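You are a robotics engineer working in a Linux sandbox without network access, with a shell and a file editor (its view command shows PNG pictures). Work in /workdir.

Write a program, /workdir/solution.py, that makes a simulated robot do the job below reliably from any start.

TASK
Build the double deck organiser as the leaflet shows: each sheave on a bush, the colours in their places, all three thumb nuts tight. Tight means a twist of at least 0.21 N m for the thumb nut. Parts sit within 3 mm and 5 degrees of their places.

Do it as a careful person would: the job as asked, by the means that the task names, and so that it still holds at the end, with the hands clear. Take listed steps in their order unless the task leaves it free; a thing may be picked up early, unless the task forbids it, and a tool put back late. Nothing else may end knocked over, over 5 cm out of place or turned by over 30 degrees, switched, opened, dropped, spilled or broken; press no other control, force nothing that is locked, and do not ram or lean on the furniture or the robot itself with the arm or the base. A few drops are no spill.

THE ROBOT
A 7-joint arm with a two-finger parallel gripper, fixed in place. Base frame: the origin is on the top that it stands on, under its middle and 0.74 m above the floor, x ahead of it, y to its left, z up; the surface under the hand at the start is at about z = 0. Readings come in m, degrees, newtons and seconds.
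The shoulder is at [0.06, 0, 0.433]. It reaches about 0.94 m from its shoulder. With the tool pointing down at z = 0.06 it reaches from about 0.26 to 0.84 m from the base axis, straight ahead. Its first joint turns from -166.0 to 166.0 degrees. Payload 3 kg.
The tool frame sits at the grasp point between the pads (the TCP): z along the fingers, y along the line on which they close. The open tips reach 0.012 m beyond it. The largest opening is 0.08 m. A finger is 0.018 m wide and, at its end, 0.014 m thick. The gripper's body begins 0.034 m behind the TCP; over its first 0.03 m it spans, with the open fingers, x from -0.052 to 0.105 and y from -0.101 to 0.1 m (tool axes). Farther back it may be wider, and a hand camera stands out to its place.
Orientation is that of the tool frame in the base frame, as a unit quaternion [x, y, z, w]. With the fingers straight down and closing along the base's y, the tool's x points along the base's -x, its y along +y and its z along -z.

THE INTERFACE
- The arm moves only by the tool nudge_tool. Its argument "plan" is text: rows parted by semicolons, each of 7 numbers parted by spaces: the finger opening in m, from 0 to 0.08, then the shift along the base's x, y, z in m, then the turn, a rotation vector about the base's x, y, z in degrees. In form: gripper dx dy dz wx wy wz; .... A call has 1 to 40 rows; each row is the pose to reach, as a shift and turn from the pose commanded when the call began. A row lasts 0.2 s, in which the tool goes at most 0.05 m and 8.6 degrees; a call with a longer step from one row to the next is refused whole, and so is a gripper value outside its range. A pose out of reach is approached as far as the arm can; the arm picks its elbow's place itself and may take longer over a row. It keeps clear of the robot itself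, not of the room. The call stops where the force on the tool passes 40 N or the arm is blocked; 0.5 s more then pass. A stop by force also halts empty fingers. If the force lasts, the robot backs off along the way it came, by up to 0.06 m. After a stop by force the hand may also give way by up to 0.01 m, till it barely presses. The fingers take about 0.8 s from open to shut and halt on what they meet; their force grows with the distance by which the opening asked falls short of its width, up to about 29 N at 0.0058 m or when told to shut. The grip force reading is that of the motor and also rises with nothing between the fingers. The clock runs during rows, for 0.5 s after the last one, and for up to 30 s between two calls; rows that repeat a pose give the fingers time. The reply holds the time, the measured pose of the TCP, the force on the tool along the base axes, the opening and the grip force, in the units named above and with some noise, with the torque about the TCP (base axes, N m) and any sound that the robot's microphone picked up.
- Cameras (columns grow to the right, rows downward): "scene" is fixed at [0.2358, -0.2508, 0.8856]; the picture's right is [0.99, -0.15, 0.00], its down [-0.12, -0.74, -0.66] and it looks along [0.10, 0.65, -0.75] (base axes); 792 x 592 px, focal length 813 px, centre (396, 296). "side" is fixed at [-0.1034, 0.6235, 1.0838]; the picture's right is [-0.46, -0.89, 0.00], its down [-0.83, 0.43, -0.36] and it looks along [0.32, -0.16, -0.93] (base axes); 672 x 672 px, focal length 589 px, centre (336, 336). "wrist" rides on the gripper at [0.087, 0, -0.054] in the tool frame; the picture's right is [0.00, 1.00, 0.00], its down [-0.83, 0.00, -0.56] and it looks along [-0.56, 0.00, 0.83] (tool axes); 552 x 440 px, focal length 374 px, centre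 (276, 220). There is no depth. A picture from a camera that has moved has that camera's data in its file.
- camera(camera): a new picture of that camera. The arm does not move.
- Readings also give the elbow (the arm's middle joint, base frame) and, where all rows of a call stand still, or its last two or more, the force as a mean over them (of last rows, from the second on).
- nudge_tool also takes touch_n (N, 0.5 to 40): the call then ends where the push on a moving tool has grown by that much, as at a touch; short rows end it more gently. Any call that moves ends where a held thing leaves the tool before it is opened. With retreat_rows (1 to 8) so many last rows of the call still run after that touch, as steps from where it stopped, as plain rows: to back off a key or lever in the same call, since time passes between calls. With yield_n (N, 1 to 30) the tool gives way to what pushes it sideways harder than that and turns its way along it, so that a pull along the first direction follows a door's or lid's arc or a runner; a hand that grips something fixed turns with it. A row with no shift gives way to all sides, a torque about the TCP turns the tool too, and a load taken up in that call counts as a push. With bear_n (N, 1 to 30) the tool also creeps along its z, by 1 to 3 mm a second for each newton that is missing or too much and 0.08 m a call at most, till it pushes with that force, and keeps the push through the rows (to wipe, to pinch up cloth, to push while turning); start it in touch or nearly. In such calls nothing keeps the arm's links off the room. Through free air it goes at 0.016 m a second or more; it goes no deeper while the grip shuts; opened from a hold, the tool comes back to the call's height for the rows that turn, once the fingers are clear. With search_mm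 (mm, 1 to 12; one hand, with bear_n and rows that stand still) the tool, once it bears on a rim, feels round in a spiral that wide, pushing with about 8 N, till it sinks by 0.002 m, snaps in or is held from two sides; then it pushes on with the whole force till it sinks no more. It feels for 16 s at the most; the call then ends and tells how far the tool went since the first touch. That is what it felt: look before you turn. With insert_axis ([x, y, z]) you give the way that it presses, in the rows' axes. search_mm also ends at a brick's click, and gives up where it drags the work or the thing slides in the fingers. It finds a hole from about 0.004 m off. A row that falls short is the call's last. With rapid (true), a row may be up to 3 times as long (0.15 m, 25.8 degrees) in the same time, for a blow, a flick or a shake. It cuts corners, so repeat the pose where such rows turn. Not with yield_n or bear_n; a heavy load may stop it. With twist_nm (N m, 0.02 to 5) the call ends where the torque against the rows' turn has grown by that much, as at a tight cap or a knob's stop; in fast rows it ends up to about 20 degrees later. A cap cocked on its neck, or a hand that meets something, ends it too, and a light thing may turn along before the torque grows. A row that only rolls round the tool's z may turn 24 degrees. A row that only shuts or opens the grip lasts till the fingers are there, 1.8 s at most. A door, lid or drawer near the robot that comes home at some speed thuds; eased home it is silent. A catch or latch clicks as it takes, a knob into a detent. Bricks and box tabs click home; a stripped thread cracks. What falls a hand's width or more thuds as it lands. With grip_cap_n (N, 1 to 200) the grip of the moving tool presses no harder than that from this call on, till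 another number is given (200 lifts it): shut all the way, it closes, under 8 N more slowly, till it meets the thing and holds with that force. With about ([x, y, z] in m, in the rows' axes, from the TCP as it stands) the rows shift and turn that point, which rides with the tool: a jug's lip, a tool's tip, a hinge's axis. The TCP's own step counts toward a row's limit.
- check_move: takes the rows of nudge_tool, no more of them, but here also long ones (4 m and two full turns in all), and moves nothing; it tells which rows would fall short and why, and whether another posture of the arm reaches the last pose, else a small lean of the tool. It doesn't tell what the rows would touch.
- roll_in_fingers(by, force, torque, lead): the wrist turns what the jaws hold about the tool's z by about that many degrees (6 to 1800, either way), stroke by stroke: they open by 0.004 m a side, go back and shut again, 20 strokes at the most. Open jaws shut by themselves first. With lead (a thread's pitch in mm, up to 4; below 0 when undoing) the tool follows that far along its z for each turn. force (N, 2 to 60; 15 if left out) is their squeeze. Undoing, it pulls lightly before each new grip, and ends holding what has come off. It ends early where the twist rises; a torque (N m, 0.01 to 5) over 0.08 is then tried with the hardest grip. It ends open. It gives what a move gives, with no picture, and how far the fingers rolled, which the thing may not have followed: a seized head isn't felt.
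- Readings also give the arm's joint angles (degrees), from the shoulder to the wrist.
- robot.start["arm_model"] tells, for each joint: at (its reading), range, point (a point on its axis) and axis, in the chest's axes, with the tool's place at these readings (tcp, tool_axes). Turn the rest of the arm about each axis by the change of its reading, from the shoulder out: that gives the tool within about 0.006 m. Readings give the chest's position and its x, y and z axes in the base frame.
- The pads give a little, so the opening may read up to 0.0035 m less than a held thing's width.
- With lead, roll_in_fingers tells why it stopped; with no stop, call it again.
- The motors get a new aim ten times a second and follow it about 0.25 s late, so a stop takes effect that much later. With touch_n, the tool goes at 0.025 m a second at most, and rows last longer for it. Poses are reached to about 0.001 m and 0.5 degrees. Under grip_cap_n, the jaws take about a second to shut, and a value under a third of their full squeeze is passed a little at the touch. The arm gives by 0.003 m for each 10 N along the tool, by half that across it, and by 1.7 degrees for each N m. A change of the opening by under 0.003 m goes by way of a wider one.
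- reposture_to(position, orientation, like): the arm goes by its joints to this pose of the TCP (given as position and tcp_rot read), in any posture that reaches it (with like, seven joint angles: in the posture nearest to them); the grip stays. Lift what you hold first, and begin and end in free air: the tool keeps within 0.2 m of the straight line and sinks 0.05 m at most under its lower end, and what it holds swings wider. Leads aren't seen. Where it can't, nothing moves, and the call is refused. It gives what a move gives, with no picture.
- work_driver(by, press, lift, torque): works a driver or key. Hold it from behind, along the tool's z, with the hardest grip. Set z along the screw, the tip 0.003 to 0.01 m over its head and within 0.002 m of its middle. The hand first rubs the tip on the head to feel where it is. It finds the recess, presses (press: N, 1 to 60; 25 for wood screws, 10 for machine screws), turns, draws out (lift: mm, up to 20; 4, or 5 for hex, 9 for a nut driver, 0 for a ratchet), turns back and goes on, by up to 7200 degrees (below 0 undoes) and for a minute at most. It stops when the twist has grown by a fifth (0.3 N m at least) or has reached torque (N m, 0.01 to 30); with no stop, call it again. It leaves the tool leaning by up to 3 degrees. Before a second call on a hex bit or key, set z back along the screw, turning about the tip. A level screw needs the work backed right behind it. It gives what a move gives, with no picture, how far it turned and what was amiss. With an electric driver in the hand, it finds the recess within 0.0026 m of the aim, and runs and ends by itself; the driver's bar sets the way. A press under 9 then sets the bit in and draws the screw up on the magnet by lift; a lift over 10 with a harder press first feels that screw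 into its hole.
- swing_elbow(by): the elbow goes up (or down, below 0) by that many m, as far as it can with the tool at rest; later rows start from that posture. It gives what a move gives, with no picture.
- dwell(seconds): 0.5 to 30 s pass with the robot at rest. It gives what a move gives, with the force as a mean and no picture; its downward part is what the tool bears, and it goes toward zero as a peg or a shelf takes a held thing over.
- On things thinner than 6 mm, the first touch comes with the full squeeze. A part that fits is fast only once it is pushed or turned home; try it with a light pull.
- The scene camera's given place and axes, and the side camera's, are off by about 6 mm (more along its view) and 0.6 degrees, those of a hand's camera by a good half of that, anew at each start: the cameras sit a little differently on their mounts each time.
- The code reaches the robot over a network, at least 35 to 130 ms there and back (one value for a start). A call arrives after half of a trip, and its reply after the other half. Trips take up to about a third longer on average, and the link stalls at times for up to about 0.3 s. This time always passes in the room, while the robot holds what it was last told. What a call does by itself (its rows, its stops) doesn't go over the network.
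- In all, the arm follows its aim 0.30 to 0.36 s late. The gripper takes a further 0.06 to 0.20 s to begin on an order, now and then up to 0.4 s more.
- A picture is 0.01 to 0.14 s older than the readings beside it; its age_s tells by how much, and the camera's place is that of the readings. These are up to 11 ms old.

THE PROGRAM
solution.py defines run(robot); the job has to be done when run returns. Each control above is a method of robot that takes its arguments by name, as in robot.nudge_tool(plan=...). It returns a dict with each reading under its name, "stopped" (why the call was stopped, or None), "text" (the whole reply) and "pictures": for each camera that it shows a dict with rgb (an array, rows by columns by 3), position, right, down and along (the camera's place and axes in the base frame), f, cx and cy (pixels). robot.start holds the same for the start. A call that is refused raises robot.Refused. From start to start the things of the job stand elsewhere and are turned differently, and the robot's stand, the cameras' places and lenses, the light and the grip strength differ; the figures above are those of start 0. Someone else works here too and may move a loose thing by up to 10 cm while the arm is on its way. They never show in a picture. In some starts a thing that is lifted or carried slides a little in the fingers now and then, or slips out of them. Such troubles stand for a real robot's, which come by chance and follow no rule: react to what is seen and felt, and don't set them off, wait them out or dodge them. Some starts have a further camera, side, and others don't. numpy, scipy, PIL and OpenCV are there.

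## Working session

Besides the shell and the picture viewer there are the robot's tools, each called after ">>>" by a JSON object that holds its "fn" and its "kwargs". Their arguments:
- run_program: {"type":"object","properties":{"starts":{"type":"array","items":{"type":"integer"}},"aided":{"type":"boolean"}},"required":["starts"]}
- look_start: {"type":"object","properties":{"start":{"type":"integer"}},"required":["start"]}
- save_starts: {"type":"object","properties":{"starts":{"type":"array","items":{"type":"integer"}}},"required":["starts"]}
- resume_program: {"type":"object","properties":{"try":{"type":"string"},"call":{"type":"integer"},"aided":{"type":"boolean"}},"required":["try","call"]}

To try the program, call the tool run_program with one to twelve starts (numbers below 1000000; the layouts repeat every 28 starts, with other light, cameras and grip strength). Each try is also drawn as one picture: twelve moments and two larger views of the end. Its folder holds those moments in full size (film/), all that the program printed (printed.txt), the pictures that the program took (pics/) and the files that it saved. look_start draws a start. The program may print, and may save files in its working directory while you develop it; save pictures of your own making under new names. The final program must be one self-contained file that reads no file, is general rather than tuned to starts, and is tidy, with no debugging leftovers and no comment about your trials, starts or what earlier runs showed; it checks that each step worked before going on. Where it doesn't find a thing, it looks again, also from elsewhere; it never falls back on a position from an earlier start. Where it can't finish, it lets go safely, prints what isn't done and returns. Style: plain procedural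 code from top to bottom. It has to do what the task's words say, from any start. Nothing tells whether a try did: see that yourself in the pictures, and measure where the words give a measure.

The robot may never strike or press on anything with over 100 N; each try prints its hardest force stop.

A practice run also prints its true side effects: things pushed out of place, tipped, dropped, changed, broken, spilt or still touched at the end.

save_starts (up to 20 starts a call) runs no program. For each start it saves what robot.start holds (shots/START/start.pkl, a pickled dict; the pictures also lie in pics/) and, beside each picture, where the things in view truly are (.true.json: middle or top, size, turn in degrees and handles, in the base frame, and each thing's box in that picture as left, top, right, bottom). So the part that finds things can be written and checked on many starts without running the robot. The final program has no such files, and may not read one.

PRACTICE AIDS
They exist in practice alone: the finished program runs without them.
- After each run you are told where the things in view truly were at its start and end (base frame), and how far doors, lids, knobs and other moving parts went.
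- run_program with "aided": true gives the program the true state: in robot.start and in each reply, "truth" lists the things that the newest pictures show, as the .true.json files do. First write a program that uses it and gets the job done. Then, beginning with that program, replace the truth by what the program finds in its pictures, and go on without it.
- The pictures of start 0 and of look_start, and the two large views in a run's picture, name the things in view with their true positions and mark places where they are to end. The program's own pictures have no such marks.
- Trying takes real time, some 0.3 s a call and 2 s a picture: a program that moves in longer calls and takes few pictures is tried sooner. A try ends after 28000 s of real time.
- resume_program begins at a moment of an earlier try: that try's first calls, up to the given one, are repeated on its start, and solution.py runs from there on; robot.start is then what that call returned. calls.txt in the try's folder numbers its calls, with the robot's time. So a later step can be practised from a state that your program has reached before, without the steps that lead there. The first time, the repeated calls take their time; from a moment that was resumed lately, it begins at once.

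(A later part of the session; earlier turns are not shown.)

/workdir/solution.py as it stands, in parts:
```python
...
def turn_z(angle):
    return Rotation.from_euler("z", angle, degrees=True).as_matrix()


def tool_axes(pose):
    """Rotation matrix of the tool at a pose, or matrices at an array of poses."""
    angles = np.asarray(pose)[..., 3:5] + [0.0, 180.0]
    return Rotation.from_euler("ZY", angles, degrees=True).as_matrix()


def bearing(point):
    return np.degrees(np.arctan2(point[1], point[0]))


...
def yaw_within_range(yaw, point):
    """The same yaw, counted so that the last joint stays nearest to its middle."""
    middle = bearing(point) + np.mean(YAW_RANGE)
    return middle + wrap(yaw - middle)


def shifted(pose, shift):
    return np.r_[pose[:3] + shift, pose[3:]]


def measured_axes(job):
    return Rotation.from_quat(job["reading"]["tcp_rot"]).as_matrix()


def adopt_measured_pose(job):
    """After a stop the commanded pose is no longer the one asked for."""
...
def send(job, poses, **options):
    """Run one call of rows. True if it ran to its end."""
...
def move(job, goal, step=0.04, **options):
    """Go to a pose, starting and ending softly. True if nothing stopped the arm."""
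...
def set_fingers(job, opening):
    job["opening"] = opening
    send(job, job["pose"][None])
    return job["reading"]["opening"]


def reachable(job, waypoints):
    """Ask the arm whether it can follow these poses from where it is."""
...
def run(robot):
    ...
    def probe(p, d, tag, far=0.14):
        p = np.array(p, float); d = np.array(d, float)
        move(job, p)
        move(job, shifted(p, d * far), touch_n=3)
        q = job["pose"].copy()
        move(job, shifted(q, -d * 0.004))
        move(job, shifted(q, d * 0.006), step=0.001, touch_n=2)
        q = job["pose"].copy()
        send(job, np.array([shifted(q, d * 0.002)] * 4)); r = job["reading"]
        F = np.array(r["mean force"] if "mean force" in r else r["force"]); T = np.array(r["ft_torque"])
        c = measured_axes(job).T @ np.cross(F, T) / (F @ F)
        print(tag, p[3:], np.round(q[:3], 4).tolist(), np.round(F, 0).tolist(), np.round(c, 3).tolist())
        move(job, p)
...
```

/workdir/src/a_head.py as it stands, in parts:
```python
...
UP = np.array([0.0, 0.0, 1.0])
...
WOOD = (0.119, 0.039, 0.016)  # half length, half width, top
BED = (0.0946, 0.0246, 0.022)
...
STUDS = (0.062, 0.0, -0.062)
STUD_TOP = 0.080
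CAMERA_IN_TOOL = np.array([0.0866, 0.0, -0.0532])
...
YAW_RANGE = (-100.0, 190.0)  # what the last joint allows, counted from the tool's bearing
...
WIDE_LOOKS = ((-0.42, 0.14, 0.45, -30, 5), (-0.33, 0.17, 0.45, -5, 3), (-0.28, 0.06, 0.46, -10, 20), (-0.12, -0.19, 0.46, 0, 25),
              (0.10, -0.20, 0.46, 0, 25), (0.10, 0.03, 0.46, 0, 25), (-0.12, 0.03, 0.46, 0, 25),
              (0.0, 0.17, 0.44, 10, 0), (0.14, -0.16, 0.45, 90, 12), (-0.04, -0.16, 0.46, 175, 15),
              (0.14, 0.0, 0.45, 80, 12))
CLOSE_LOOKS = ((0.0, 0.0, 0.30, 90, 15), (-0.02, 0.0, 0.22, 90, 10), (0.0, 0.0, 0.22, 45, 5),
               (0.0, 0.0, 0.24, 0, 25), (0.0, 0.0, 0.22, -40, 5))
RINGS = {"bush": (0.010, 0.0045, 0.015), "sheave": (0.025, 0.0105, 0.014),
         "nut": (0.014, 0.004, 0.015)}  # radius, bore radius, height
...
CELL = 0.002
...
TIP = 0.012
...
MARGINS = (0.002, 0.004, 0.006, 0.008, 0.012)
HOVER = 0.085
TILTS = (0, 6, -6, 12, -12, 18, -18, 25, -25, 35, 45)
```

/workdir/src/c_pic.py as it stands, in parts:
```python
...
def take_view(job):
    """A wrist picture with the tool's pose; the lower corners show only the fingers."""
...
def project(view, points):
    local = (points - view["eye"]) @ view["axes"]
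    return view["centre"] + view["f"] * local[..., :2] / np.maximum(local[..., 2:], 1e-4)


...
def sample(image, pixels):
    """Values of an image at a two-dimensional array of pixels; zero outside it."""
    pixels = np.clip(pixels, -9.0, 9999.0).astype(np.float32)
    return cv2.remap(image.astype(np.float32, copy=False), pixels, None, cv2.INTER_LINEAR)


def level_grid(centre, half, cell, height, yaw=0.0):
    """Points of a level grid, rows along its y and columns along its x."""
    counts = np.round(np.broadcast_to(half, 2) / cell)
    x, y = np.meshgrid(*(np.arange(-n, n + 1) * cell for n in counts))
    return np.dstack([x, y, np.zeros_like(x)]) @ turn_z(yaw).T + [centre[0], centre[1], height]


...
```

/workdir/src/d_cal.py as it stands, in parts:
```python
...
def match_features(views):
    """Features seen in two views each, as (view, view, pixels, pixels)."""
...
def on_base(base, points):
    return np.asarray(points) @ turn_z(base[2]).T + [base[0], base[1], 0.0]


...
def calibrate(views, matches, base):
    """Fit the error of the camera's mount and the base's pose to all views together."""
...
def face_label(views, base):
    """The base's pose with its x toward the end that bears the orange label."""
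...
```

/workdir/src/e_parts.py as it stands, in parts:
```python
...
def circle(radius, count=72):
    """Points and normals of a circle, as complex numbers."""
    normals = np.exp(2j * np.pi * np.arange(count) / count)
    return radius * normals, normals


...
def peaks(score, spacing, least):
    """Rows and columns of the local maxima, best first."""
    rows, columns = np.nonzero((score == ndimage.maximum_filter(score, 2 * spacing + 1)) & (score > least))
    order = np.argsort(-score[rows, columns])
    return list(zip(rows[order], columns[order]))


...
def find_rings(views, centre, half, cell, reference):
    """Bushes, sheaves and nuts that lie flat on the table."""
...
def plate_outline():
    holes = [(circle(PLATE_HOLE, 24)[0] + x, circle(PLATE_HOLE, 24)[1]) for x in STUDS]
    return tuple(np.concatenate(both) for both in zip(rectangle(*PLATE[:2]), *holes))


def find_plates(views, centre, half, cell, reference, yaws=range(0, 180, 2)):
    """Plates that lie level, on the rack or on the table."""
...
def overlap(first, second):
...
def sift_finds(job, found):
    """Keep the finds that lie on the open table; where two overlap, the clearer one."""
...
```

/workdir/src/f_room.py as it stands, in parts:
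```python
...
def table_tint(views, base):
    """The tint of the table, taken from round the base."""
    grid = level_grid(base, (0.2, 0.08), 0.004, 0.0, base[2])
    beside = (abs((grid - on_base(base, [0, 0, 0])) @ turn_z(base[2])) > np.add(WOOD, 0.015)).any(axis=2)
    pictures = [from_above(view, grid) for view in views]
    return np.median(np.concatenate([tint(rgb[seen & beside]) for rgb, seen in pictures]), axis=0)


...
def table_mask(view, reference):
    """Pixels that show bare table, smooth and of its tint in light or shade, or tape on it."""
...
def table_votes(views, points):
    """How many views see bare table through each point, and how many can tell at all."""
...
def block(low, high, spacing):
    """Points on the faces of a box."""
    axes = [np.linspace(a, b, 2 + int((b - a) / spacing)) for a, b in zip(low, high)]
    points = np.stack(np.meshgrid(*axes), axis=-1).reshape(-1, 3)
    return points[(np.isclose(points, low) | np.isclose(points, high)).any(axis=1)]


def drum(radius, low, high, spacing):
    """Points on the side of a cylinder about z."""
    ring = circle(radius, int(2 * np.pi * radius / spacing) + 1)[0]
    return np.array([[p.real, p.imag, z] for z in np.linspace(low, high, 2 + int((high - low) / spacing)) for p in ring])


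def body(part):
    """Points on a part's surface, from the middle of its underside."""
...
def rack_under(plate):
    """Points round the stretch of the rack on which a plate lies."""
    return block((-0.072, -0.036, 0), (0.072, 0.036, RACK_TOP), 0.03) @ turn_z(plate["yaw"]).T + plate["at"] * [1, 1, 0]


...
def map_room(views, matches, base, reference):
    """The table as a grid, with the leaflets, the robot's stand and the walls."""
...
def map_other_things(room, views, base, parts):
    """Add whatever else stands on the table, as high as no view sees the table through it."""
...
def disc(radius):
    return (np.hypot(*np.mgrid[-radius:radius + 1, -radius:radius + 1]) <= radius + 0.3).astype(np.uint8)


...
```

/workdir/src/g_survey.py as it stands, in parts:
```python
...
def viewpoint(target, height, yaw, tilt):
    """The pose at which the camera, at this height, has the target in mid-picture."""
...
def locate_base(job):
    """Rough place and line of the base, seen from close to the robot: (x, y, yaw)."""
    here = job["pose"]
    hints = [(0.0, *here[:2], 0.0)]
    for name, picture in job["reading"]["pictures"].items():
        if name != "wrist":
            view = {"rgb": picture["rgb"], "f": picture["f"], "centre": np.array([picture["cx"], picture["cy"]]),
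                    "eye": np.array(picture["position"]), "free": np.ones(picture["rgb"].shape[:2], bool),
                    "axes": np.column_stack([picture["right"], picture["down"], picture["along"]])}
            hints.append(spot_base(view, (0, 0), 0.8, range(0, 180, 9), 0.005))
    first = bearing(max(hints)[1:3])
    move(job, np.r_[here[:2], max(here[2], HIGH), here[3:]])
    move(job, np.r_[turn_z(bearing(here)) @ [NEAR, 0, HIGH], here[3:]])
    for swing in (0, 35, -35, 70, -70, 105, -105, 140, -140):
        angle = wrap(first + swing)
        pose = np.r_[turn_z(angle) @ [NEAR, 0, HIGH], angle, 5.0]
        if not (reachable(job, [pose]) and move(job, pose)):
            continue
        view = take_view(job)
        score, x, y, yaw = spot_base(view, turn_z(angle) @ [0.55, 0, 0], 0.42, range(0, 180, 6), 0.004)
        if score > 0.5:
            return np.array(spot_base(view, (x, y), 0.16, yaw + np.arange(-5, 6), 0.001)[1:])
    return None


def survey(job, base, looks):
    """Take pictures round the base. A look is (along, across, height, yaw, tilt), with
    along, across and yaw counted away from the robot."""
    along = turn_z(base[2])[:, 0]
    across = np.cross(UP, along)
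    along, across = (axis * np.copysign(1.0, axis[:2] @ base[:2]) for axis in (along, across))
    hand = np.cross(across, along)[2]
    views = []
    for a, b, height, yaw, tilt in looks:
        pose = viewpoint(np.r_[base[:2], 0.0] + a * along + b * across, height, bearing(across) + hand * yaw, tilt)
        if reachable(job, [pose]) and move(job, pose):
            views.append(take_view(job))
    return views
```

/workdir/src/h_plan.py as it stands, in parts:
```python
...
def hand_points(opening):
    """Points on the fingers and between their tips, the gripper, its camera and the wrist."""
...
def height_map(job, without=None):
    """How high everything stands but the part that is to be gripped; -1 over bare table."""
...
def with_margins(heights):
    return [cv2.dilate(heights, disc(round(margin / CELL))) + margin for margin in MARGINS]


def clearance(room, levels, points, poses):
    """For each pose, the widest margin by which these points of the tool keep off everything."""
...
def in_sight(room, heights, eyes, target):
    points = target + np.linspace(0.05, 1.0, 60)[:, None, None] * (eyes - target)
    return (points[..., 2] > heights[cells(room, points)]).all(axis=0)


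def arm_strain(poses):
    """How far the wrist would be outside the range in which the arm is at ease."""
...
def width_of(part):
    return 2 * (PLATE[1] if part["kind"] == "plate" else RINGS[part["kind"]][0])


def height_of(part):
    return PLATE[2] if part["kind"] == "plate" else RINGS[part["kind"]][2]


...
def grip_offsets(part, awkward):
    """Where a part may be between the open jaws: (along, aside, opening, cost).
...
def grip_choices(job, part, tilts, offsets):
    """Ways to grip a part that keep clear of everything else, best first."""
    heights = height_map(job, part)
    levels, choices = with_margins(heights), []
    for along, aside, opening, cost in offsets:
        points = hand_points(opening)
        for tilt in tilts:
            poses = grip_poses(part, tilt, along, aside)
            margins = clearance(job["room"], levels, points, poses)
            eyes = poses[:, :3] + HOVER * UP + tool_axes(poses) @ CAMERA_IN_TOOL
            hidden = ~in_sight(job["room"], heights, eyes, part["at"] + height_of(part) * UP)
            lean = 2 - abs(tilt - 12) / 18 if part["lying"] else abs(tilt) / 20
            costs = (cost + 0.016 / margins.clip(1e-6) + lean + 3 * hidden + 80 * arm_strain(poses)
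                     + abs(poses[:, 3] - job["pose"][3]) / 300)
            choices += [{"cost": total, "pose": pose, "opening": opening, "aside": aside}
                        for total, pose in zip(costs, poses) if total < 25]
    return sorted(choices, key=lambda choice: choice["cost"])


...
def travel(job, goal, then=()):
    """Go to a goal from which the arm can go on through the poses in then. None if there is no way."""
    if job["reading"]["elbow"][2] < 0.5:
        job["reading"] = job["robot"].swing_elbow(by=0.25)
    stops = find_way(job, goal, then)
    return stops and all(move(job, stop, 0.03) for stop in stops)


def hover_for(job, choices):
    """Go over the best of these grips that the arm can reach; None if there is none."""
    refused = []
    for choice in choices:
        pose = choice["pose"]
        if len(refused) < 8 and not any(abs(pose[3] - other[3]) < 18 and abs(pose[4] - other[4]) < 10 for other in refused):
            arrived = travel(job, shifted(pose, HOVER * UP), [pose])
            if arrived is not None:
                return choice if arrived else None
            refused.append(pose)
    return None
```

```bash
cd /workdir && python3 - <<'E'
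s=open('src/h_plan.py').read()
s=s.replace('''            lean = 2 - abs(tilt - 12) / 18 if part["lying"] else abs(tilt) / 20
''','''            lean = 2 - abs(tilt - 12) / 18 if part["lying"] else abs(tilt) / 20 + 50 * width_of(part) * (tilt != 0)
''').replace('''abs(tilt) / 20 + 50 * width_of(part) * (tilt != 0)''','''abs(tilt) / 20 + regrip * (tilt != 0)''')
s=s.replace('''    levels, choices = with_margins(heights), []
''','''    levels, choices = with_margins(heights), []
    regrip = 6.0 if part["kind"] == "plate" else 2.0
''')
s=s.replace('''            choices += [{"cost": total, "pose": pose, "opening": opening, "aside": aside}
                        for total, pose in zip(costs, poses) if total < 25]''','''            choices += [{"cost": costs[n], "pose": poses[n], "opening": opening, "aside": aside, "hidden": hidden[n]}
                        for n in np.flatnonzero(costs < 25)]''')
a=s.index("def hover_for")
s=s[:a]+'''def go_to_best(job, choices, hover):
    """Go so high over the best of these choices that the arm can reach. None if there is none."""
    refused = []
    for choice in choices:
        pose = choice["pose"]
        if len(refused) < 8 and not any((abs(pose - other) < (0.04, 0.04, 0.04, 18, 10)).all() for other in refused):
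            arrived = travel(job, shifted(pose, hover * UP), [pose] if hover else [])
            if arrived is not None:
                return choice if arrived else None
            refused.append(pose)
    return None


def view_choices(job, target, height, taken):
    """Poses with a free view of a place, best first, and unlike the views taken already."""
    heights = height_map(job)
    poses = np.array([viewpoint(target, height + rise, yaw, tilt)
                      for rise in (0.0, 0.06, 0.14) for yaw in range(0, 360, 15) for tilt in (0, 15, 30)])
    eyes = poses[:, :3] + tool_axes(poses) @ CAMERA_IN_TOOL
    good = ((clearance(job["room"], with_margins(heights), hand_points(job["opening"]), poses) == MARGINS[-1])
            & in_sight(job["room"], heights, eyes, np.r_[target[:2], target[2] + 0.022]))
    turned = poses[:, 3] - np.degrees(np.arctan2(poses[:, 1], poses[:, 0])) - np.mean(YAW_RANGE)
    costs = 10 * eyes[:, 2] + 80 * arm_strain(poses) + abs(poses[:, 3] - job["pose"][3]) / 150 + poses[:, 4] / 50
    for view in taken:
        costs += 30 * (0.6 * height - np.linalg.norm((eyes - view["eye"])[:, :2], axis=1)).clip(0)
    good &= abs(turned) < np.ptp(YAW_RANGE) / 2
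    return [{"pose": poses[n]} for n in np.argsort(costs) if good[n]]


def clear_spots(job, part):
    """Places on the bare table with plenty of room for a part, nearest first."""
    room = job["room"]
    free = (height_map(job) < 0) & (cv2.morphologyEx(room["bare"].astype(np.uint8), cv2.MORPH_CLOSE, disc(20)) > 0)
    space = CELL * cv2.distanceTransform((free & room["open"]).astype(np.uint8), cv2.DIST_L2, 5)
    grid = room["grid"]
    score = (space.clip(0, 0.11 if part["kind"] == "plate" else 0.065)
             - 0.08 * np.linalg.norm(grid[..., :2] - 0.8 * job["base"][:2], axis=2)
             - 0.5 * (0.38 - np.linalg.norm(grid, axis=2)).clip(0))
    return [grid[cell] for cell in peaks(score, 20, -1.0)[:6] if space[cell] > 0.012 + abs(body(part)[:, :2]).max()]
'''
open('src/h_plan.py','w').write(s)
open('src/a_head.py','a').write('''
# From the leaflet: each layer's parts from the orange label on, and the height at which they sit.
LAYERS = ((("bush",) * 3, 0.022), (("red sheave", "white sheave", "green sheave"), 0.022), (("middle plate",), 0.037),
          (("bush",) * 3, 0.043), (("yellow sheave", "blue sheave", "black sheave"), 0.043), (("cover plate",), 0.058),
          (("nut",) * 3, 0.064))
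LOWEST_TCP = STUD_TOP - 0.0335  # keeps the palm off the stud
NUT_START = 0.072
PITCH = 1.25
TIGHT, TIGHTEN = 0.24, 0.30
''')
E
cat > src/i_work.py <<'E'


# ---------------------------------------------------------------- keeping track of the parts

def picture_edges(view):
    """Edges of a picture as doubled directions, in two channels."""
    level = cv2.GaussianBlur(np.log(view["rgb"].astype(np.float32) + 25.0), (0, 0), 1.0)
    dx, dy = (cv2.Sobel(level, -1, n, 1 - n, scale=1 / 8) for n in (1, 0))
    xx, yy, xy = ((a * b).sum(axis=2) for a, b in ((dx, dx), (dy, dy), (dx, dy)))
    return np.dstack([xx - yy, 2 * xy]) / (xx + yy + 0.003)[..., None]


def top_edges(part):
    """Points and tangents of the edges of a part's top."""
    if part["kind"] == "plate":
        points, normals = plate_outline()
    else:
        radius, bore, _ = RINGS[part["kind"]]
        points, normals = (np.concatenate(both) for both in zip(circle(radius - 0.0004), circle(bore + 0.0002)))
    points, tangents = (np.column_stack([z.real, z.imag, np.zeros(len(z))]) @ turn_z(part["yaw"]).T for z in (points, 1j * normals))
    return part["at"] + points + (height_of(part) - 0.0003) * UP, tangents


def edge_match(view, edges, points, tangents, shifts):
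    """For each shift of these edges of a part, how well they lie on the picture's."""
    run = (project(view, points + 0.001 * tangents) - project(view, points)) @ [1, 1j]
    across = -(run / abs(run)) ** 2
    pixels = project(view, points + shifts[:, None])
    seen = sample(view["free"], pixels)
    field = sample(edges, pixels)
    return (seen * (field[..., 0] * across.real + field[..., 1] * across.imag)).sum(axis=1) / seen.sum(axis=1).clip(40)


def pin_down(view, part, reach):
    """The part where this view shows it, within reach of where it was expected."""
    edges = picture_edges(view)
    for half, step, turn in ((reach, 0.0005, 0.6), (0.0006, 0.00015, 0.15)):
        shifts = level_grid((0, 0), half, step, 0.0).reshape(-1, 3)
        turned = [dict(part, yaw=part["yaw"] + n * turn) for n in (range(-4, 5) if part["kind"] == "plate" else [0])]
        scores = np.array([edge_match(view, edges, *top_edges(other), shifts) for other in turned])
        n, m = np.unravel_index(scores.argmax(), scores.shape)
        part = dict(turned[n], at=part["at"] + shifts[m], score=scores[n, m])
    return part


def update_parts(job, views, centre, half, with_plates):
    """Bring the list of loose parts up to date with what these views show round a place."""
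    room, heights = job["room"], height_map(dict(job, parts=[], racks=[]))
    eyes = np.array([view["eye"] for view in views])
    found = find_rings(views, centre, half, 0.001 if half > 0.15 else 0.0005, job["tint"])
    if with_plates:
        found += find_plates(views, centre, half + 0.1, 0.002, job["tint"])
    found = [part for part in sift_finds(job, found) if in_sight(room, heights, eyes, part["at"] + 0.022 * UP).any()]
    for view in views:
        view["table"], view["telling"] = table_mask(view, job["tint"]), view["free"]
    for part in job["parts"]:
        table, seen = table_votes(views, (body(part) + part["at"])[None])
        if table.sum() < 0.3 * seen.sum() + 3 and not any(overlap(part, other) for other in found):
            found.append(part)
        elif part["kind"] == "plate" and not with_plates and table.sum() < 0.3 * seen.sum() + 3:
            found = [other for other in found if not overlap(part, other)] + [part]
    job["parts"] = found


def look_round(job, target, height, count):
    """Pictures of a place from several sides."""
    views = []
    for _ in range(count):
        if go_to_best(job, view_choices(job, target, height, views), 0.0):
            views.append(take_view(job))
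    return views


def nearest_part(job, name, place):
    alike = [part for part in job["parts"] if part["name"] == name]
    return min(alike, key=lambda part: np.linalg.norm(part["at"][:2] - place[:2]) + 0.1 * part.get("tries", 0), default=None)


def forget(job, part):
    job["parts"] = [other for other in job["parts"] if other is not part]


def search(job, name):
    """Look for a part where it was last, and then all over the table."""
    plate = "plate" in name
    for place in job["lost"][:-3:-1]:
        views = look_round(job, place, 0.30, 3)
        if views:
            update_parts(job, views, place, 0.24, plate)
        if nearest_part(job, name, place):
            return
    views = survey(job, job["base"], WIDE_LOOKS)
    if views:
        update_parts(job, views, job["base"], 0.55, plate)


# ---------------------------------------------------------------- handling the parts

def holds(job):
    return abs(job["reading"]["opening"] + 0.001 - width_of(job["held"]["part"])) < 0.003


def note_loss(job):
    print("the", job["held"]["part"]["name"], "left the fingers")
    job["lost"].append(job["pose"][:3] * [1, 1, 0])
    job["held"] = None


def lower(job, pose, touch, step):
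    """Go down to a pose, or till something is in the way. True if the tool got there."""
    return move(job, pose, step, touch_n=touch) or job["pose"][2] < pose[2] + 0.001


def rise(job, by):
    return move(job, shifted(job["pose"], by * UP), 0.02)


def seen_in_hand(job, offset):
    """The held part as the camera shows it, given its place in the tool's frame, and how far it is from there."""
    view = take_view(job)
    view["free"][:] = True
    expected = view["tcp"] + view["tool"] @ offset
    part = job["held"]["part"]
    seen = pin_down(view, dict(part, at=expected, yaw=job["pose"][3] if part["kind"] == "plate" else 0.0), 0.006)
    trace(job, "inhand", view=view, offset=offset, part=part, seen=seen, shift=np.round(1e3 * (seen["at"] - expected) @ view["tool"], 2), score=round(seen["score"], 2))
    return seen["score"], (seen["at"] - expected) @ view["tool"]


def hover_over(job, part):
    """Choose a grip for a part and go over it with the fingers opened to suit."""
    plain = [] if part["lying"] else grip_choices(job, part, [0], grip_offsets(part, False))
    choice = go_to_best(job, [choice for choice in plain if choice["cost"] < 5.5], HOVER)
    choice = choice or go_to_best(job, grip_choices(job, part, TILTS, grip_offsets(part, True)), HOVER)
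    if choice and abs(job["opening"] - choice["opening"]) > 0.0005:
        set_fingers(job, choice["opening"])
    return choice


def look_closely(job, part, hidden):
    """Look at a part from over it or, where that view is blocked, from elsewhere. None if it has gone."""
    views = look_round(job, part["at"], 0.18, 2) if hidden or part["lying"] else [take_view(job)]
    if not views:
        return None
    if part["kind"] == "plate":
        update_parts(job, views, part["at"], 0.12, False)
        seen = pin_down(views[-1], part, 0.005)
        forget(job, part)
        job["parts"] += [seen] * (seen["score"] > 0.4)
    else:
        forget(job, part)
        update_parts(job, views, part["at"], 0.12, False)
    seen = nearest_part(job, part["name"], part["at"])
    trace(job, "close", view=views[-1], part=part, seen=seen, shift=seen and np.round(1e3 * (seen["at"] - part["at"]), 1), score=seen and round(seen["score"], 2))
    if seen and np.linalg.norm(seen["at"] - part["at"]) < 0.015:
        seen["tries"] = part.get("tries", 0)
        return seen
    job["lost"].append(part["at"])
    return None


def pick(job, part):
    """Grip a part and lift it. True if it is in the hand."""
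    part["tries"] = part.get("tries", 0) + 1
    choice = hover_over(job, part)
    part = choice and look_closely(job, part, choice["hidden"])
    choice = part and hover_over(job, part)
    if not choice:
        return False
    pose, drawn = choice["pose"], abs(choice["aside"]) > 0.04
    trace(job, "grip", name=part["name"], cost=round(choice["cost"], 1), aside=choice["aside"], pose=np.round(pose, 4))
    down = lower(job, shifted(pose, 0.02 * UP), 6.0, 0.02) and lower(job, shifted(pose, -0.004 * drawn * UP), 4.0, 0.005 - 0.003 * drawn)
    if drawn:
        set_fingers(job, 0.0)
        part["at"] = part["at"] - 0.04 * np.sign(choice["aside"]) * tool_axes(pose)[:, 1]
    elif down:
        set_fingers(job, 0.0)
        offset = (part["at"] - job["reading"]["position"]) @ measured_axes(job) * [1, 0, 1]
        job["held"] = {"part": part, "offset": offset, "square": pose[4] == 0 and not part["lying"], "tilt": pose[4],
                       "points": (body(part) @ measured_axes(job) + offset)}
        if holds(job):
            forget(job, part)
            if job["held"]["square"]:
                job["held"]["sight"] = seen_in_hand(job, offset)
            if rise(job, HOVER) and holds(job):
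                return True
            if holds(job):
                return True
            note_loss(job)
        else:
            job["held"] = None
            set_fingers(job, choice["opening"])
    move(job, np.r_[job["pose"][:2], pose[2] + HOVER, pose[3:]], 0.02)
    return False


def let_go(job):
    """Open the fingers a little and lift them clear."""
    width = width_of(job["held"]["part"])
    job["held"] = None
    set_fingers(job, width + 0.008)


def set_down(job):
    """Put the held part on a clear spot of the table, turning it upright if it lay on its side."""
    held = job["held"]
    tilt = held["tilt"] if not held["part"]["lying"] else 48.0 if held["tilt"] < 12 else -25.0
    along = held["offset"][0] * (held["part"]["kind"] == "plate")
    choices = []
    for spot in clear_spots(job, held["part"]):
        part = dict(held["part"], at=spot, yaw=job["base"][2], lying=False, tries=0)
        choices += [dict(choice, part=part) for choice in
                    grip_choices(job, part, [tilt], [(along, 0.0, width_of(part) + 0.012, len(choices) / 100)])]
    choice = go_to_best(job, sorted(choices, key=lambda choice: choice["cost"]), 0.05)
    if not holds(job):
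        return note_loss(job)
    if choice:
        lower(job, shifted(choice["pose"], 0.012 * UP), 6.0, 0.015) and lower(job, shifted(choice["pose"], -0.001 * UP), 3.0, 0.003)
        let_go(job)
        job["parts"].append(choice["part"])
        job["lost"].append(choice["part"]["at"])
        rise(job, HOVER)


def over_stud(job, stud, underside, offset):
    """Poses that hold a point of the tool over a stud, the jaws across the row: the nearer one first."""
    place = on_base(job["base"], [stud, 0.0, underside])
    yaws = yaw_within_range(job["base"][2] + np.array([0.0, 180.0]), place)
    costs = abs(yaws - job["pose"][3]) + 9 * (abs(yaws - bearing(place) - np.mean(YAW_RANGE)) - 125).clip(0)
    poses = [np.r_[place, yaw, 0.0] for yaw in yaws[np.argsort(costs)]]
    return [shifted(pose, -tool_axes(pose) @ offset) for pose in poses]


def underside_height(job):
    return job["reading"]["position"][2] - job["held"]["offset"][2]


def thread_on(job, stud, seat):
    """Bring the held part over its stud and feel it down. True if it has gone on."""
    held = job["held"]
    kind = held["part"]["kind"]
    choice = go_to_best(job, [{"pose": pose} for pose in over_stud(job, stud, STUD_TOP + 0.004, held["offset"])], 0.014)
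    if not choice or not holds(job):
        return False
    above = choice["pose"]
    move(job, above, 0.006)
    score, shift = seen_in_hand(job, held["offset"])
    if not holds(job) or score < 0.5 * held["sight"][0] or np.linalg.norm(shift - held["sight"][1]) > 0.0015:
        print("the", held["part"]["name"], "has slid in the fingers")
        return False
    floor = NUT_START - 0.001 if kind == "nut" else seat
    goal = np.r_[above[:2], max(floor + held["offset"][2], LOWEST_TCP), above[3:]]
    engaged = {"nut": NUT_START + 0.002, "sheave": seat + RINGS["bush"][2] - 0.004}.get(kind, STUD_TOP - 0.008)
    for attempt in range(3):
        lower(job, goal, 6.0, 0.003)
        trace(job, "insert", name=held["part"]["name"], under=round(underside_height(job), 4), force=job["reading"]["force"],
              off=np.round(1e3 * (job["reading"]["position"] - goal[:3]), 1))
        if not holds(job) or job["reading"]["position"][2] < goal[2] + 0.003:
            break
        send(job, np.array([job["pose"]] * 3), bear_n=8.0, search_mm=5.0)
        adopt_measured_pose(job)
        trace(job, "search", text=job["reading"]["text"][:300], under=round(underside_height(job), 4))
        goal[:2] = job["pose"][:2]
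        if job["reading"]["position"][2] < goal[2] + 0.003:
            break
    return holds(job) and underside_height(job) < engaged


def feel_top(job, part, stud, seat):
    """Press on a part with the finger tips, either side of the stud. How far is its top above where it belongs?"""
    top = seat + height_of(part)
    pose = over_stud(job, stud, top - 0.003, TIP * UP)[0]
    move(job, np.r_[job["pose"][:2], max(job["pose"][2], top + TIP) + 0.018, pose[3:]], 0.015)
    job["opening"] = 0.028 if part["kind"] == "sheave" else 0.0135
    move(job, np.r_[pose[:2], job["pose"][2], pose[3:]], 0.015)
    set_fingers(job, job["opening"])
    move(job, pose, 0.003, touch_n=6.0)
    excess = job["reading"]["position"][2] - TIP - top
    trace(job, "feel", name=part["name"], excess=round(1e3 * excess, 1), force=job["reading"]["force"], stopped=job["reading"]["stopped"])
    move(job, np.r_[pose[:2], STUD_TOP + 0.04, pose[3:]], 0.02)
    return excess


def twist_held(job):
    """Grip the nut between the fingers and try it: the twist that it bears without turning on."""
    start = job["pose"].copy()
    set_fingers(job, 0.0)
    before = job["reading"]["ft_torque"][2]
    send(job, start - np.arange(1, 31)[:, None] * [0, 0, 0, 0.25, 0], twist_nm=TIGHT)
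    twist = job["reading"]["ft_torque"][2] - before
    trace(job, "twist", twist=twist, before=before, turned=job["pose"][3] - start[3], stopped=job["reading"]["stopped"], opening=job["reading"]["opening"])
    set_fingers(job, 0.04)
    return twist


def screw_down(job):
    """Run the held nut down its stud and tighten it. True if it bears the twist."""
    job["held"] = None
    for _ in range(6):
        job["reading"] = job["robot"].roll_in_fingers(by=1800, force=15, torque=TIGHTEN, lead=PITCH)
        adopt_measured_pose(job)
        job["opening"] = job["reading"]["opening"]
        trace(job, "roll", text=job["reading"]["text"][:200], stopped=job["reading"]["stopped"], pose=np.round(job["pose"], 4))
        if job["reading"]["stopped"] and twist_held(job) > TIGHT:
            return True
    return False


def fetch(job, name):
    """Get a part of this name squarely into the hand. False if that fails time and again."""
    for _ in range(8):
        if job["held"]:
            set_down(job)
        if job["held"]:
            return False
        if not nearest_part(job, name, job["base"]):
            search(job, name)
        part = nearest_part(job, name, job["base"])
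        if part and pick(job, part) and job["held"]["square"]:
            return True
    return False


def fit(job, name, stud, seat):
    """Put a part in its place. True once it is felt to sit there."""
    for _ in range(6):
        if not fetch(job, name):
            return False
        part = job["held"]["part"]
        if not thread_on(job, stud, seat):
            if not holds(job):
                note_loss(job)
            move(job, np.r_[job["pose"][:2], max(job["pose"][2], STUD_TOP + 0.04), job["pose"][3:]], 0.015)
            continue
        if part["kind"] == "nut":
            tight = screw_down(job)
        else:
            tight = True
            let_go(job)
        if abs(feel_top(job, part, stud, seat)) < 0.002 and tight:
            job["built"].append(body(dict(part, yaw=job["base"][2])) + on_base(job["base"], [stud, 0.0, seat]))
            return True
        return False
    return False


def get_to_know(job):
    """Find the base, the room round it and the parts. False if the base is not to be seen."""
    base = locate_base(job)
    if base is None:
        return False
    wide, close = survey(job, base, WIDE_LOOKS), survey(job, base, CLOSE_LOOKS)
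    matches = match_features(wide + close)
    job["mount"], base, support = calibrate(wide + close, matches, base)
    job["base"] = base = face_label(wide + close, base)
    job["tint"] = table_tint(wide + close, base)
    job["room"] = map_room(wide, matches, base, job["tint"])
    job["parts"] = sift_finds(job, find_rings(wide, base, 0.55, 0.001, job["tint"]) + find_plates(wide, base, 0.45, 0.002, job["tint"]))
    map_other_things(job["room"], wide, base, job["parts"])
    job["racks"] = [rack_under(part) for part in job["parts"] if part["kind"] == "plate" and part["at"][2] > 0]
    job["built"] = [on_base(base, block((-x, -y, 0), (x, y, z), 0.05)) for x, y, z in (WOOD, BED)]
    job["built"] += [on_base(base, drum(0.004, 0.0, STUD_TOP, 0.004) + [stud, 0, 0]) for stud in STUDS]
    trace(job, "survey", base=np.round(base, 4), support=support, parts=len(job["parts"]), views=(wide, close), room=job["room"], found=job["parts"], mount=job["mount"])
    return support > 300


def run(robot):
    job = {"robot": robot, "reading": robot.start, "opening": 0.08, "mount": np.zeros(6), "held": None, "lost": []}
    adopt_measured_pose(job)
    steps = [(name, stud, seat) for names, seat in LAYERS for name, stud in zip(names, STUDS if len(names) == 3 else [0.0])]
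    if get_to_know(job):
        while steps and fit(job, *steps[0]):
            steps.pop(0)
        if job["held"]:
            set_down(job)
        rise(job, 0.08)
    print("not done: " + ", ".join(step[0] for step in steps) if steps else "the organiser is built and its nuts are tight")
E
cat > src/z_dev.py <<'E'


# ---- dev only
import pickle as _pickle, time as _time
_N = [0]
_LOG = []
def trace(job, tag, **k):
    _N[0] += 1
    big = {a: b for a, b in k.items() if a in ("view", "views", "room", "found", "part", "seen", "offset", "mount")}
    if big:
        def slim(v): return {a: b for a, b in v.items() if a not in ("table", "telling")}
        if "view" in big: big["view"] = slim(big["view"])
        if "views" in big: big["views"] = [[slim(v) for v in g] for g in big["views"]]
        if "room" in big: big["room"] = {a: (b.astype(np.float32) if b.dtype == float else b) for a, b in big["room"].items() if a != "grid"}
        _pickle.dump(dict(k, **big, truth=job["robot"].truth), open(f"d{_N[0]:03d}_{tag}.pkl", "wb"))
    print(f"#{_N[0]} {tag}", *(f"{a}={b}" for a, b in k.items() if a not in big), file=_LOG[0], flush=True)

class _Proxy:
    def __init__(s, r):
        s.r = r; s.start = r.start; s.Refused = r.Refused; s.n = 0; s.truth = r.start.get("truth"); s.t0 = _time.time()
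    def __getattr__(s, name):
        f = getattr(s.r, name)
        def call(**k):
            s.n += 1
            r = f(**k)
            if isinstance(r, dict) and r.get("truth"): s.truth = r["truth"]
            if name == "check_move":
                t = r if isinstance(r, str) else r.get("text")
                if "fall short" in t: print(f"  {s.n} check {t[:160]}", file=_LOG[0], flush=True)
            elif name != "camera":
                o = {a: b for a, b in k.items() if a != "plan"}
                rows = k.get("plan", "").count(";") + 1
                print(f"  {s.n} {name[:5]} {rows} {o or ''} t{r['clock']:.0f}/{_time.time() - s.t0:.0f} {r['position']} F{r['force']} o{r['opening']} j7 {r['joint angles'][6]:.0f} el {r['elbow'][2]:.2f}",
                      r["stopped"] or "", *[f"{a}={r[a]}" for a in r if "sound" in a or "heard" in a], "OUT" * ("out of reach" in r["text"]), file=_LOG[0], flush=True)
            return r
        return call

_run = run
def run(robot):
    _LOG.append(open("log.txt", "w"))
    _run(_Proxy(robot))
E
python3 - <<'E'
s=open('/workdir/src/g_survey.py').read()
s=s.replace('''        if reachable(job, [pose]) and move(job, pose):
            views.append(take_view(job))
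    return views''','''        if travel(job, pose) if "built" in job else reachable(job, [pose]) and move(job, pose):
            views.append(take_view(job))
    return views''')
open('/workdir/src/g_survey.py','w').write(s)
E
cat > mk.sh <<'E'
#!/bin/bash
cd /workdir; cat src/[a-y]_*.py src/z_dev.py > solution.py; python3 -m py_compile solution.py && python3 -m pyflakes solution.py 2>/dev/null; wc -l solution.py
E
chmod +x mk.sh; ./mk.sh
```

```text
1408 solution.py
```

>>> {"fn": "run_program", "kwargs": {"starts": [3], "aided": true}}

```text
start 3: the program crashed; ended at 374 s after 222 calls; force stops 1, the hardest at 40 N; side effects: none; picture: runs/015_start3/film.png
truly, at the start (base frame, m): axle bush middle [0.662, 0.295, 0.008], turned 115.0 degrees; red sheave middle [0.37, 0.004, 0.007], turned -155.0 degrees; axle bush middle [0.55, 0.307, 0.008], turned -52.0 degrees; white sheave middle [0.457, -0.139, 0.007], turned 38.0 degrees; axle bush middle [0.654, 0.166, 0.008], turned -13.0 degrees; green sheave middle [0.245, 0.146, 0.007], turned 156.0 degrees; middle plate middle [0.438, 0.16, 0.017], turned -126.0 degrees; axle bush middle [0.707, 0.264, 0.008], turned -168.0 degrees; yellow sheave middle [0.275, -0.029, 0.007], turned 11.0 degrees; axle bush middle [0.604, 0.302, 0.008], turned -26.0 degrees; blue sheave middle [0.361, -0.125, 0.007], turned -108.0 degrees; axle bush middle [0.728, 0.205, 0.008], turned 170.0 degrees; black sheave middle [0.29, 0.081, 0.007], turned -125.0 degrees; cover plate middle [0.498, 0.117, 0.017], turned -126.0 degrees; thumb nut middle [0.473, 0.424, 0.008], turned -49.0 degrees; thumb nut middle [0.435, 0.265, 0.008], turned 41.0 degrees
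truly, at the end (base frame, m): axle bush middle [0.662, 0.295, 0.008], turned 115.0 degrees; red sheave middle [0.61, 0.08, 0.029], turned -154.0 degrees; axle bush middle [0.55, 0.307, 0.008], turned -52.0 degrees; white sheave middle [0.567, 0.035, 0.029], turned 78.0 degrees; axle bush middle [0.61, 0.079, 0.03], turned 1.0 degrees; green sheave middle [0.523, -0.009, 0.029], turned -11.0 degrees; middle plate middle [0.438, 0.16, 0.017], turned -126.0 degrees; axle bush middle [0.522, -0.009, 0.03], turned -153.0 degrees; yellow sheave middle [0.275, -0.029, 0.007], turned 11.0 degrees; axle bush middle [0.604, 0.302, 0.008], turned -26.0 degrees; blue sheave middle [0.361, -0.125, 0.007], turned -108.0 degrees; axle bush middle [0.566, 0.035, 0.03], turned 179.0 degrees; black sheave middle [0.29, 0.081, 0.007], turned -125.0 degrees; cover plate middle [0.498, 0.117, 0.017], turned -126.0 degrees; thumb nut middle [0.473, 0.424, 0.008], turned -49.0 degrees; thumb nut middle [0.435, 0.265, 0.008], turned 41.0 degrees
Traceback (most recent call last):
  File "solution.py", line 1408, in run
    _run(_Proxy(robot))
    ~~~~^^^^^^^^^^^^^^^
  File "solution.py", line 1362, in run
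    while steps and fit(job, *steps[0]):
                    ~~~^^^^^^^^^^^^^^^^
  File "solution.py", line 1317, in fit
    if not fetch(job, name):
           ~~~~~^^^^^^^^^^^
  File "solution.py", line 1309, in fetch
    if part and pick(job, part) and job["held"]["square"]:
                ~~~~^^^^^^^^^^^
  File "solution.py", line 1156, in pick
    part = choice and look_closely(job, part, choice["hidden"])
                      ~~~~~~~~~~~~^^^^^^^^^^^^^^^^^^^^^^^^^^^^^
  File "solution.py", line 1139, in look_closely
    job["parts"] += [seen] * (seen["score"] > 0.4)
                    ~~~~~~~^~~~~~~~~~~~~~~~~~~~~~~
TypeError: can't multiply sequence by non-int of type 'numpy.bool'
```

```bash
cd /workdir && sed -i 's/job\["parts"\] += \[seen\] \* (seen\["score"\] > 0.4)/job["parts"] += [seen] if seen["score"] > 0.4 else []/' src/i_work.py; sed -n '22,75p' runs/015_start3/log.txt | cut -c1-210; grep '^#' runs/015_start3/log.txt | cut -c1-200 | tail -32; grep -n "40 N\|passed\|block" runs/015_start3/log.txt | cut -c1-250
```

```text
  56 nudge 3  t81/107 [0.6536, 0.1663, 0.1001] F[-0.1, 0.1, -0.2] o0.0798 j7 1 el 0.61  
  57 nudge 1  t82/108 [0.6536, 0.1662, 0.1001] F[0.2, 0.5, 0.2] o0.0323 j7 1 el 0.61  
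#2 close shift=[-0.4 -0.1  0. ] score=0.74
  60 nudge 2  t84/111 [0.6525, 0.1663, 0.0999] F[0.3, -0.2, -0.7] o0.0323 j7 -3 el 0.61  
#3 grip name=bush cost=1.3 aside=0.0 pose=[6.536e-01 1.662e-01 1.500e-02 2.500e+01 0.000e+00]
  61 nudge 5 {'touch_n': 6.0} t88/114 [0.6551, 0.1663, 0.0364] F[-0.5, -0.7, 0.3] o0.0323 j7 -2 el 0.56  
  62 nudge 7 {'touch_n': 4.0} t90/116 [0.6541, 0.1647, 0.0152] F[0.2, 0.2, 0.6] o0.0323 j7 -2 el 0.54  
  63 nudge 1  t91/118 [0.6542, 0.1647, 0.0152] F[-0.1, -0.4, -0.2] o0.0187 j7 -2 el 0.54  
#4 inhand shift=[0.59 0.27 0.  ] score=0.6
  65 nudge 7  t94/122 [0.6521, 0.1661, 0.1004] F[0.0, -0.3, -0.4] o0.0187 j7 -3 el 0.61  
  67 nudge 2  t95/125 [0.6522, 0.1664, 0.1137] F[-0.1, 0.3, -0.9] o0.0187 j7 -3 el 0.62  
  68 nudge 5  t96/127 [0.6099, 0.0805, 0.113] F[-0.1, 0.0, -0.1] o0.0187 j7 -26 el 0.64  
  69 nudge 4  t98/129 [0.61, 0.0801, 0.0987] F[-0.1, 0.1, -0.6] o0.0187 j7 -26 el 0.63  
#5 inhand shift=[0.6  0.11 0.  ] score=0.56
  71 nudge 27 {'touch_n': 6.0} t102/136 [0.6094, 0.0789, 0.0741] F[-0.2, 0.0, 0.3] o0.0186 j7 -25 el 0.62 stopped in row 16: the force on the tool changed by as much as was asked; the commanded pose now lies on
#6 insert name=bush under=0.0589 force=[-0.2, 0.0, 0.3] off=[-0.2 -0.3 27.6]
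  72 nudge 3 {'bear_n': 8.0, 'search_mm': 5.0} t106/143 [0.6091, 0.0789, 0.0438] F[-0.8, 0.5, 1.0] o0.0186 j7 -24 el 0.59 stopped in row 3: it sank and bears again, or is held from two sides; the commanded pose
#7 search text=clock: 105.9
position: [0.6091, 0.0789, 0.0438]
tcp_rot: [-0.382, 0.924, 0.0, 0.001]
force: [-0.8, 0.5, 1.0]
mean force: [-1.51, -0.73, 2.72]
ft_torque: [0.0, 0.0, -0.04]
opening: 0.0186
gripper_force: 31.9
joint angles: [-0.6, 45.6, 6.6, 118.6, -17.0, 16.5, -24.5]
elbow: [0.3412, 0.007, 0.5938]
joi under=0.0286
  73 nudge 1  t107/144 [0.6091, 0.0789, 0.0438] F[-0.7, -0.2, 0.1] o0.0277 j7 -24 el 0.59  
  74 nudge 3  t108/145 [0.6084, 0.079, 0.0668] F[0.1, 0.3, -0.5] o0.0277 j7 -25 el 0.61  
  75 nudge 2  t110/147 [0.6096, 0.0788, 0.0662] F[-0.1, 0.2, -0.8] o0.0137 j7 -25 el 0.61  
  76 nudge 1  t111/147 [0.6096, 0.0788, 0.0663] F[-0.6, 0.4, 0.4] o0.0137 j7 -25 el 0.61  
  77 nudge 11 {'touch_n': 6.0} t114/150 [0.611, 0.0791, 0.0492] F[-0.5, -0.4, 0.5] o0.0137 j7 -25 el 0.60 stopped in row 11: the force on the tool changed by as much as was asked; the commanded pose now lies on
#8 feel name=bush excess=0.2 force=[-0.5, -0.4, 0.5] stopped=stopped in row 11: the force on the tool changed by as much as was asked; the commanded pose now lies on the row's line, as far along as the tool got
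  78 nudge 6  t116/152 [0.609, 0.0795, 0.1178] F[1.2, 0.1, 0.4] o0.0137 j7 -26 el 0.65  
  80 nudge 9  t119/155 [0.7271, 0.2052, 0.118] F[0.7, 0.1, 0.3] o0.0137 j7 -20 el 0.56  
  81 nudge 2  t120/155 [0.7281, 0.2065, 0.1] F[0.7, -0.6, 0.3] o0.0137 j7 -20 el 0.55  
  82 nudge 1  t121/157 [0.7281, 0.2065, 0.0999] F[-0.1, -0.5, 0.8] o0.0317 j7 -20 el 0.55  
#9 close shift=[0.1 0.4 0. ] score=0.76
  85 nudge 2  t123/160 [0.7281, 0.2065, 0.1008] F[-0.2, -0.1, -0.6] o0.0317 j7 -20 el 0.55  
#10 grip name=bush cost=1.3 aside=0.0 pose=[7.277e-01 2.055e-01 1.500e-02 4.500e+01 0.000e+00]
  86 nudge 5 {'touch_n': 6.0} t126/162 [0.7277, 0.2046, 0.034] F[0.4, -0.8, 0.3] o0.0317 j7 -20 el 0.50  
  87 nudge 6 {'touch_n': 4.0} t128/164 [0.7268, 0.2055, 0.017] F[1.3, -0.9, -0.1] o0.0317 j7 -20 el 0.49  
  88 nudge 1  t130/165 [0.7268, 0.2056, 0.017] F[0.2, 0.0, 0.8] o0.0189 j7 -20 el 0.49  
#11 inhand shift=[0.71 0.21 0.  ] score=0.58
  90 nudge 7  t132/170 [0.7279, 0.2044, 0.1019] F[-0.1, 0.3, -0.7] o0.0189 j7 -20 el 0.55  
  92 nudge 2  t133/172 [0.7272, 0.2039, 0.1165] F[0.4, -0.6, 1.0] o0.0189 j7 -21 el 0.56  
  93 nudge 12  t136/176 [0.5656, 0.0355, 0.1146] F[-0.2, -0.2, 0.6] o0.0189 j7 -30 el 0.66  
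  94 nudge 4  t138/179 [0.5662, 0.0342, 0.1022] F[0.3, 0.3, 0.0] o0.0189 j7 -29 el 0.65  
#12 inhand shift=[0.71 0.42 0.  ] score=0.6
  96 nudge 28 {'touch_n': 6.0} t142/184 [0.5653, 0.035, 0.0754] F[-1.2, -0.7, -0.1] o0.0189 j7 -28 el 0.64 stopped in row 16: the force on the tool changed by as much as was asked; the commanded pose now lies o
#13 insert name=bush under=0.0584 force=[-1.2, -0.7, -0.1] off=[-0.2 -0.  28.9]
  97 nudge 3 {'bear_n': 8.0, 'search_mm': 5.0} t152/198 [0.5644, 0.034, 0.0438] F[-1.0, -0.4, 0.3] o0.0189 j7 -28 el 0.61 stopped in row 3: the force on the tool passed its limit at 40 N (the readings are from 
#14 search text=clock: 151.7
#13 insert name=bush under=0.0584 force=[-1.2, -0.7, -0.1] off=[-0.2 -0.  28.9]
#14 search text=clock: 151.7
#15 feel name=bush excess=0.3 force=[-0.3, -1.6, 0.8] stopped=stopped in row 11: the force on the tool changed by as much as was asked; the commanded pose now lies on the row's line, as far along as t
#16 close shift=[-0.2  0.2  0. ] score=0.79
#17 grip name=bush cost=2.0 aside=0.0 pose=[7.061e-01 2.640e-01 1.500e-02 3.000e+01 0.000e+00]
#18 inhand shift=[ 0.3   0.18 -0.  ] score=0.56
#19 inhand shift=[ 0.35  0.14 -0.  ] score=0.53
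#20 insert name=bush under=0.0584 force=[-0.4, 0.3, -0.7] off=[-0.5 -0.4 26.1]
#21 search text=clock: 200.0
#22 feel name=bush excess=0.4 force=[-0.4, 0.0, 0.8] stopped=stopped in row 11: the force on the tool changed by as much as was asked; the commanded pose now lies on the row's line, as far along as th
#23 close shift=[-1.  -0.6  0. ] score=0.76
#24 grip name=red sheave cost=1.3 aside=0.0 pose=[3.692e-01 3.400e-03 1.500e-02 4.500e+01 0.000e+00]
#25 inhand shift=[ 0.11  0.39 -0.  ] score=0.6
#26 inhand shift=[0.25 0.46 0.  ] score=0.61
#27 insert name=red sheave under=0.0326 force=[-0.3, 0.0, -0.4] off=[0.1 0.  0.7]
#28 feel name=red sheave excess=0.3 force=[0.3, 0.2, 2.0] stopped=stopped in row 11: the force on the tool changed by as much as was asked; the commanded pose now lies on the row's line, as far along 
#29 close shift=[-0.5 -0.1  0. ] score=0.88
#30 grip name=white sheave cost=1.3 aside=0.0 pose=[ 0.4563 -0.139   0.015   5.      0.    ]
#31 inhand shift=[ 0.2   0.02 -0.  ] score=0.55
#32 inhand shift=[ 0.35  0.57 -0.  ] score=0.53
#33 insert name=white sheave under=0.0352 force=[-0.3, -0.5, 0.8] off=[ 0.4 -0.1  3.8]
#34 search text=clock: 289.1
#35 feel name=white sheave excess=0.3 force=[-0.7, 0.1, 1.1] stopped=stopped in row 11: the force on the tool changed by as much as was asked; the commanded pose now lies on the row's line, as far alo
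#36 close shift=[-0.1 -0.5  0. ] score=0.74
#37 grip name=green sheave cost=1.3 aside=0.0 pose=[2.451e-01 1.459e-01 1.500e-02 1.250e+02 0.000e+00]
#38 close shift=[71.2 -7.8  0. ] score=0.76
#39 close shift=[ 0.7 -0.3  0. ] score=0.78
#40 grip name=green sheave cost=1.6 aside=0.0 pose=[3.169e-01 1.378e-01 1.500e-02 2.050e+02 0.000e+00]
#41 inhand shift=[ 0.03 -0.54  0.  ] score=0.52
#42 inhand shift=[0.67 0.46 0.  ] score=0.57
#43 insert name=green sheave under=0.0328 force=[-1.4, 1.2, 0.3] off=[ 0.6 -0.6  1.4]
#44 feel name=green sheave excess=0.2 force=[-0.5, 0.1, 1.4] stopped=stopped in row 11: the force on the tool changed by as much as was asked; the commanded pose now lies on the row's line, as far alo
74:  97 nudge 3 {'bear_n': 8.0, 'search_mm': 5.0} t152/198 [0.5644, 0.034, 0.0438] F[-1.0, -0.4, 0.3] o0.0189 j7 -28 el 0.61 stopped in row 3: the force on the tool passed its limit at 40 N (the readings are from after the stop); the commanded pose i
```

```bash
cd /workdir && python3 - <<'E'
s=open('src/i_work.py').read()
a=s.index("    for attempt in range(3):"); b=s.index("def feel_top")
s=s[:a]+'''    for _ in range(5):
        before = underside_height(job)
        home = lower(job, goal, 8.0, 0.003)
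        stuck = underside_height(job) > before - 0.001
        trace(job, "insert", name=held["part"]["name"], under=round(underside_height(job), 4), force=job["reading"]["force"],
              off=np.round(1e3 * (job["reading"]["position"] - goal[:3]), 1))
        if home or not holds(job) or (stuck and underside_height(job) < engaged):
            break
        if stuck:
            send(job, np.array([job["pose"]] * 3), bear_n=8.0, search_mm=5.0)
            adopt_measured_pose(job)
            trace(job, "search", stopped=job["reading"]["stopped"], under=round(underside_height(job), 4))
        goal[:2] = job["pose"][:2]
        if job["pose"][2] < goal[2] + 0.002:
            break
    return holds(job) and underside_height(job) < engaged


'''+s[b:]
s=s.replace('''text=job["reading"]["text"][:200], stopped''','''text=[l for l in job["reading"]["text"].split("\\n") if "roll" in l], stopped''')
s=s.replace(''', force=job["reading"]["force"], stopped=job["reading"]["stopped"])
    move(job, np.r_[pose[:2], STUD''',''', force=job["reading"]["force"])
    move(job, np.r_[pose[:2], STUD''')
open('src/i_work.py','w').write(s)
s=open('src/z_dev.py').read()
s=s.replace('''r["stopped"] or "",''','''(r["stopped"] or "").replace("the force on the tool changed by as much as was asked; the commanded pose now lies on the row's line, as far along as the tool got","TOUCH"),''')
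s=s.replace("_N = [0]","np.set_printoptions(suppress=True)\n_N = [0]")
open('src/z_dev.py','w').write(s)
E
./mk.sh
```

```text
1412 solution.py
```

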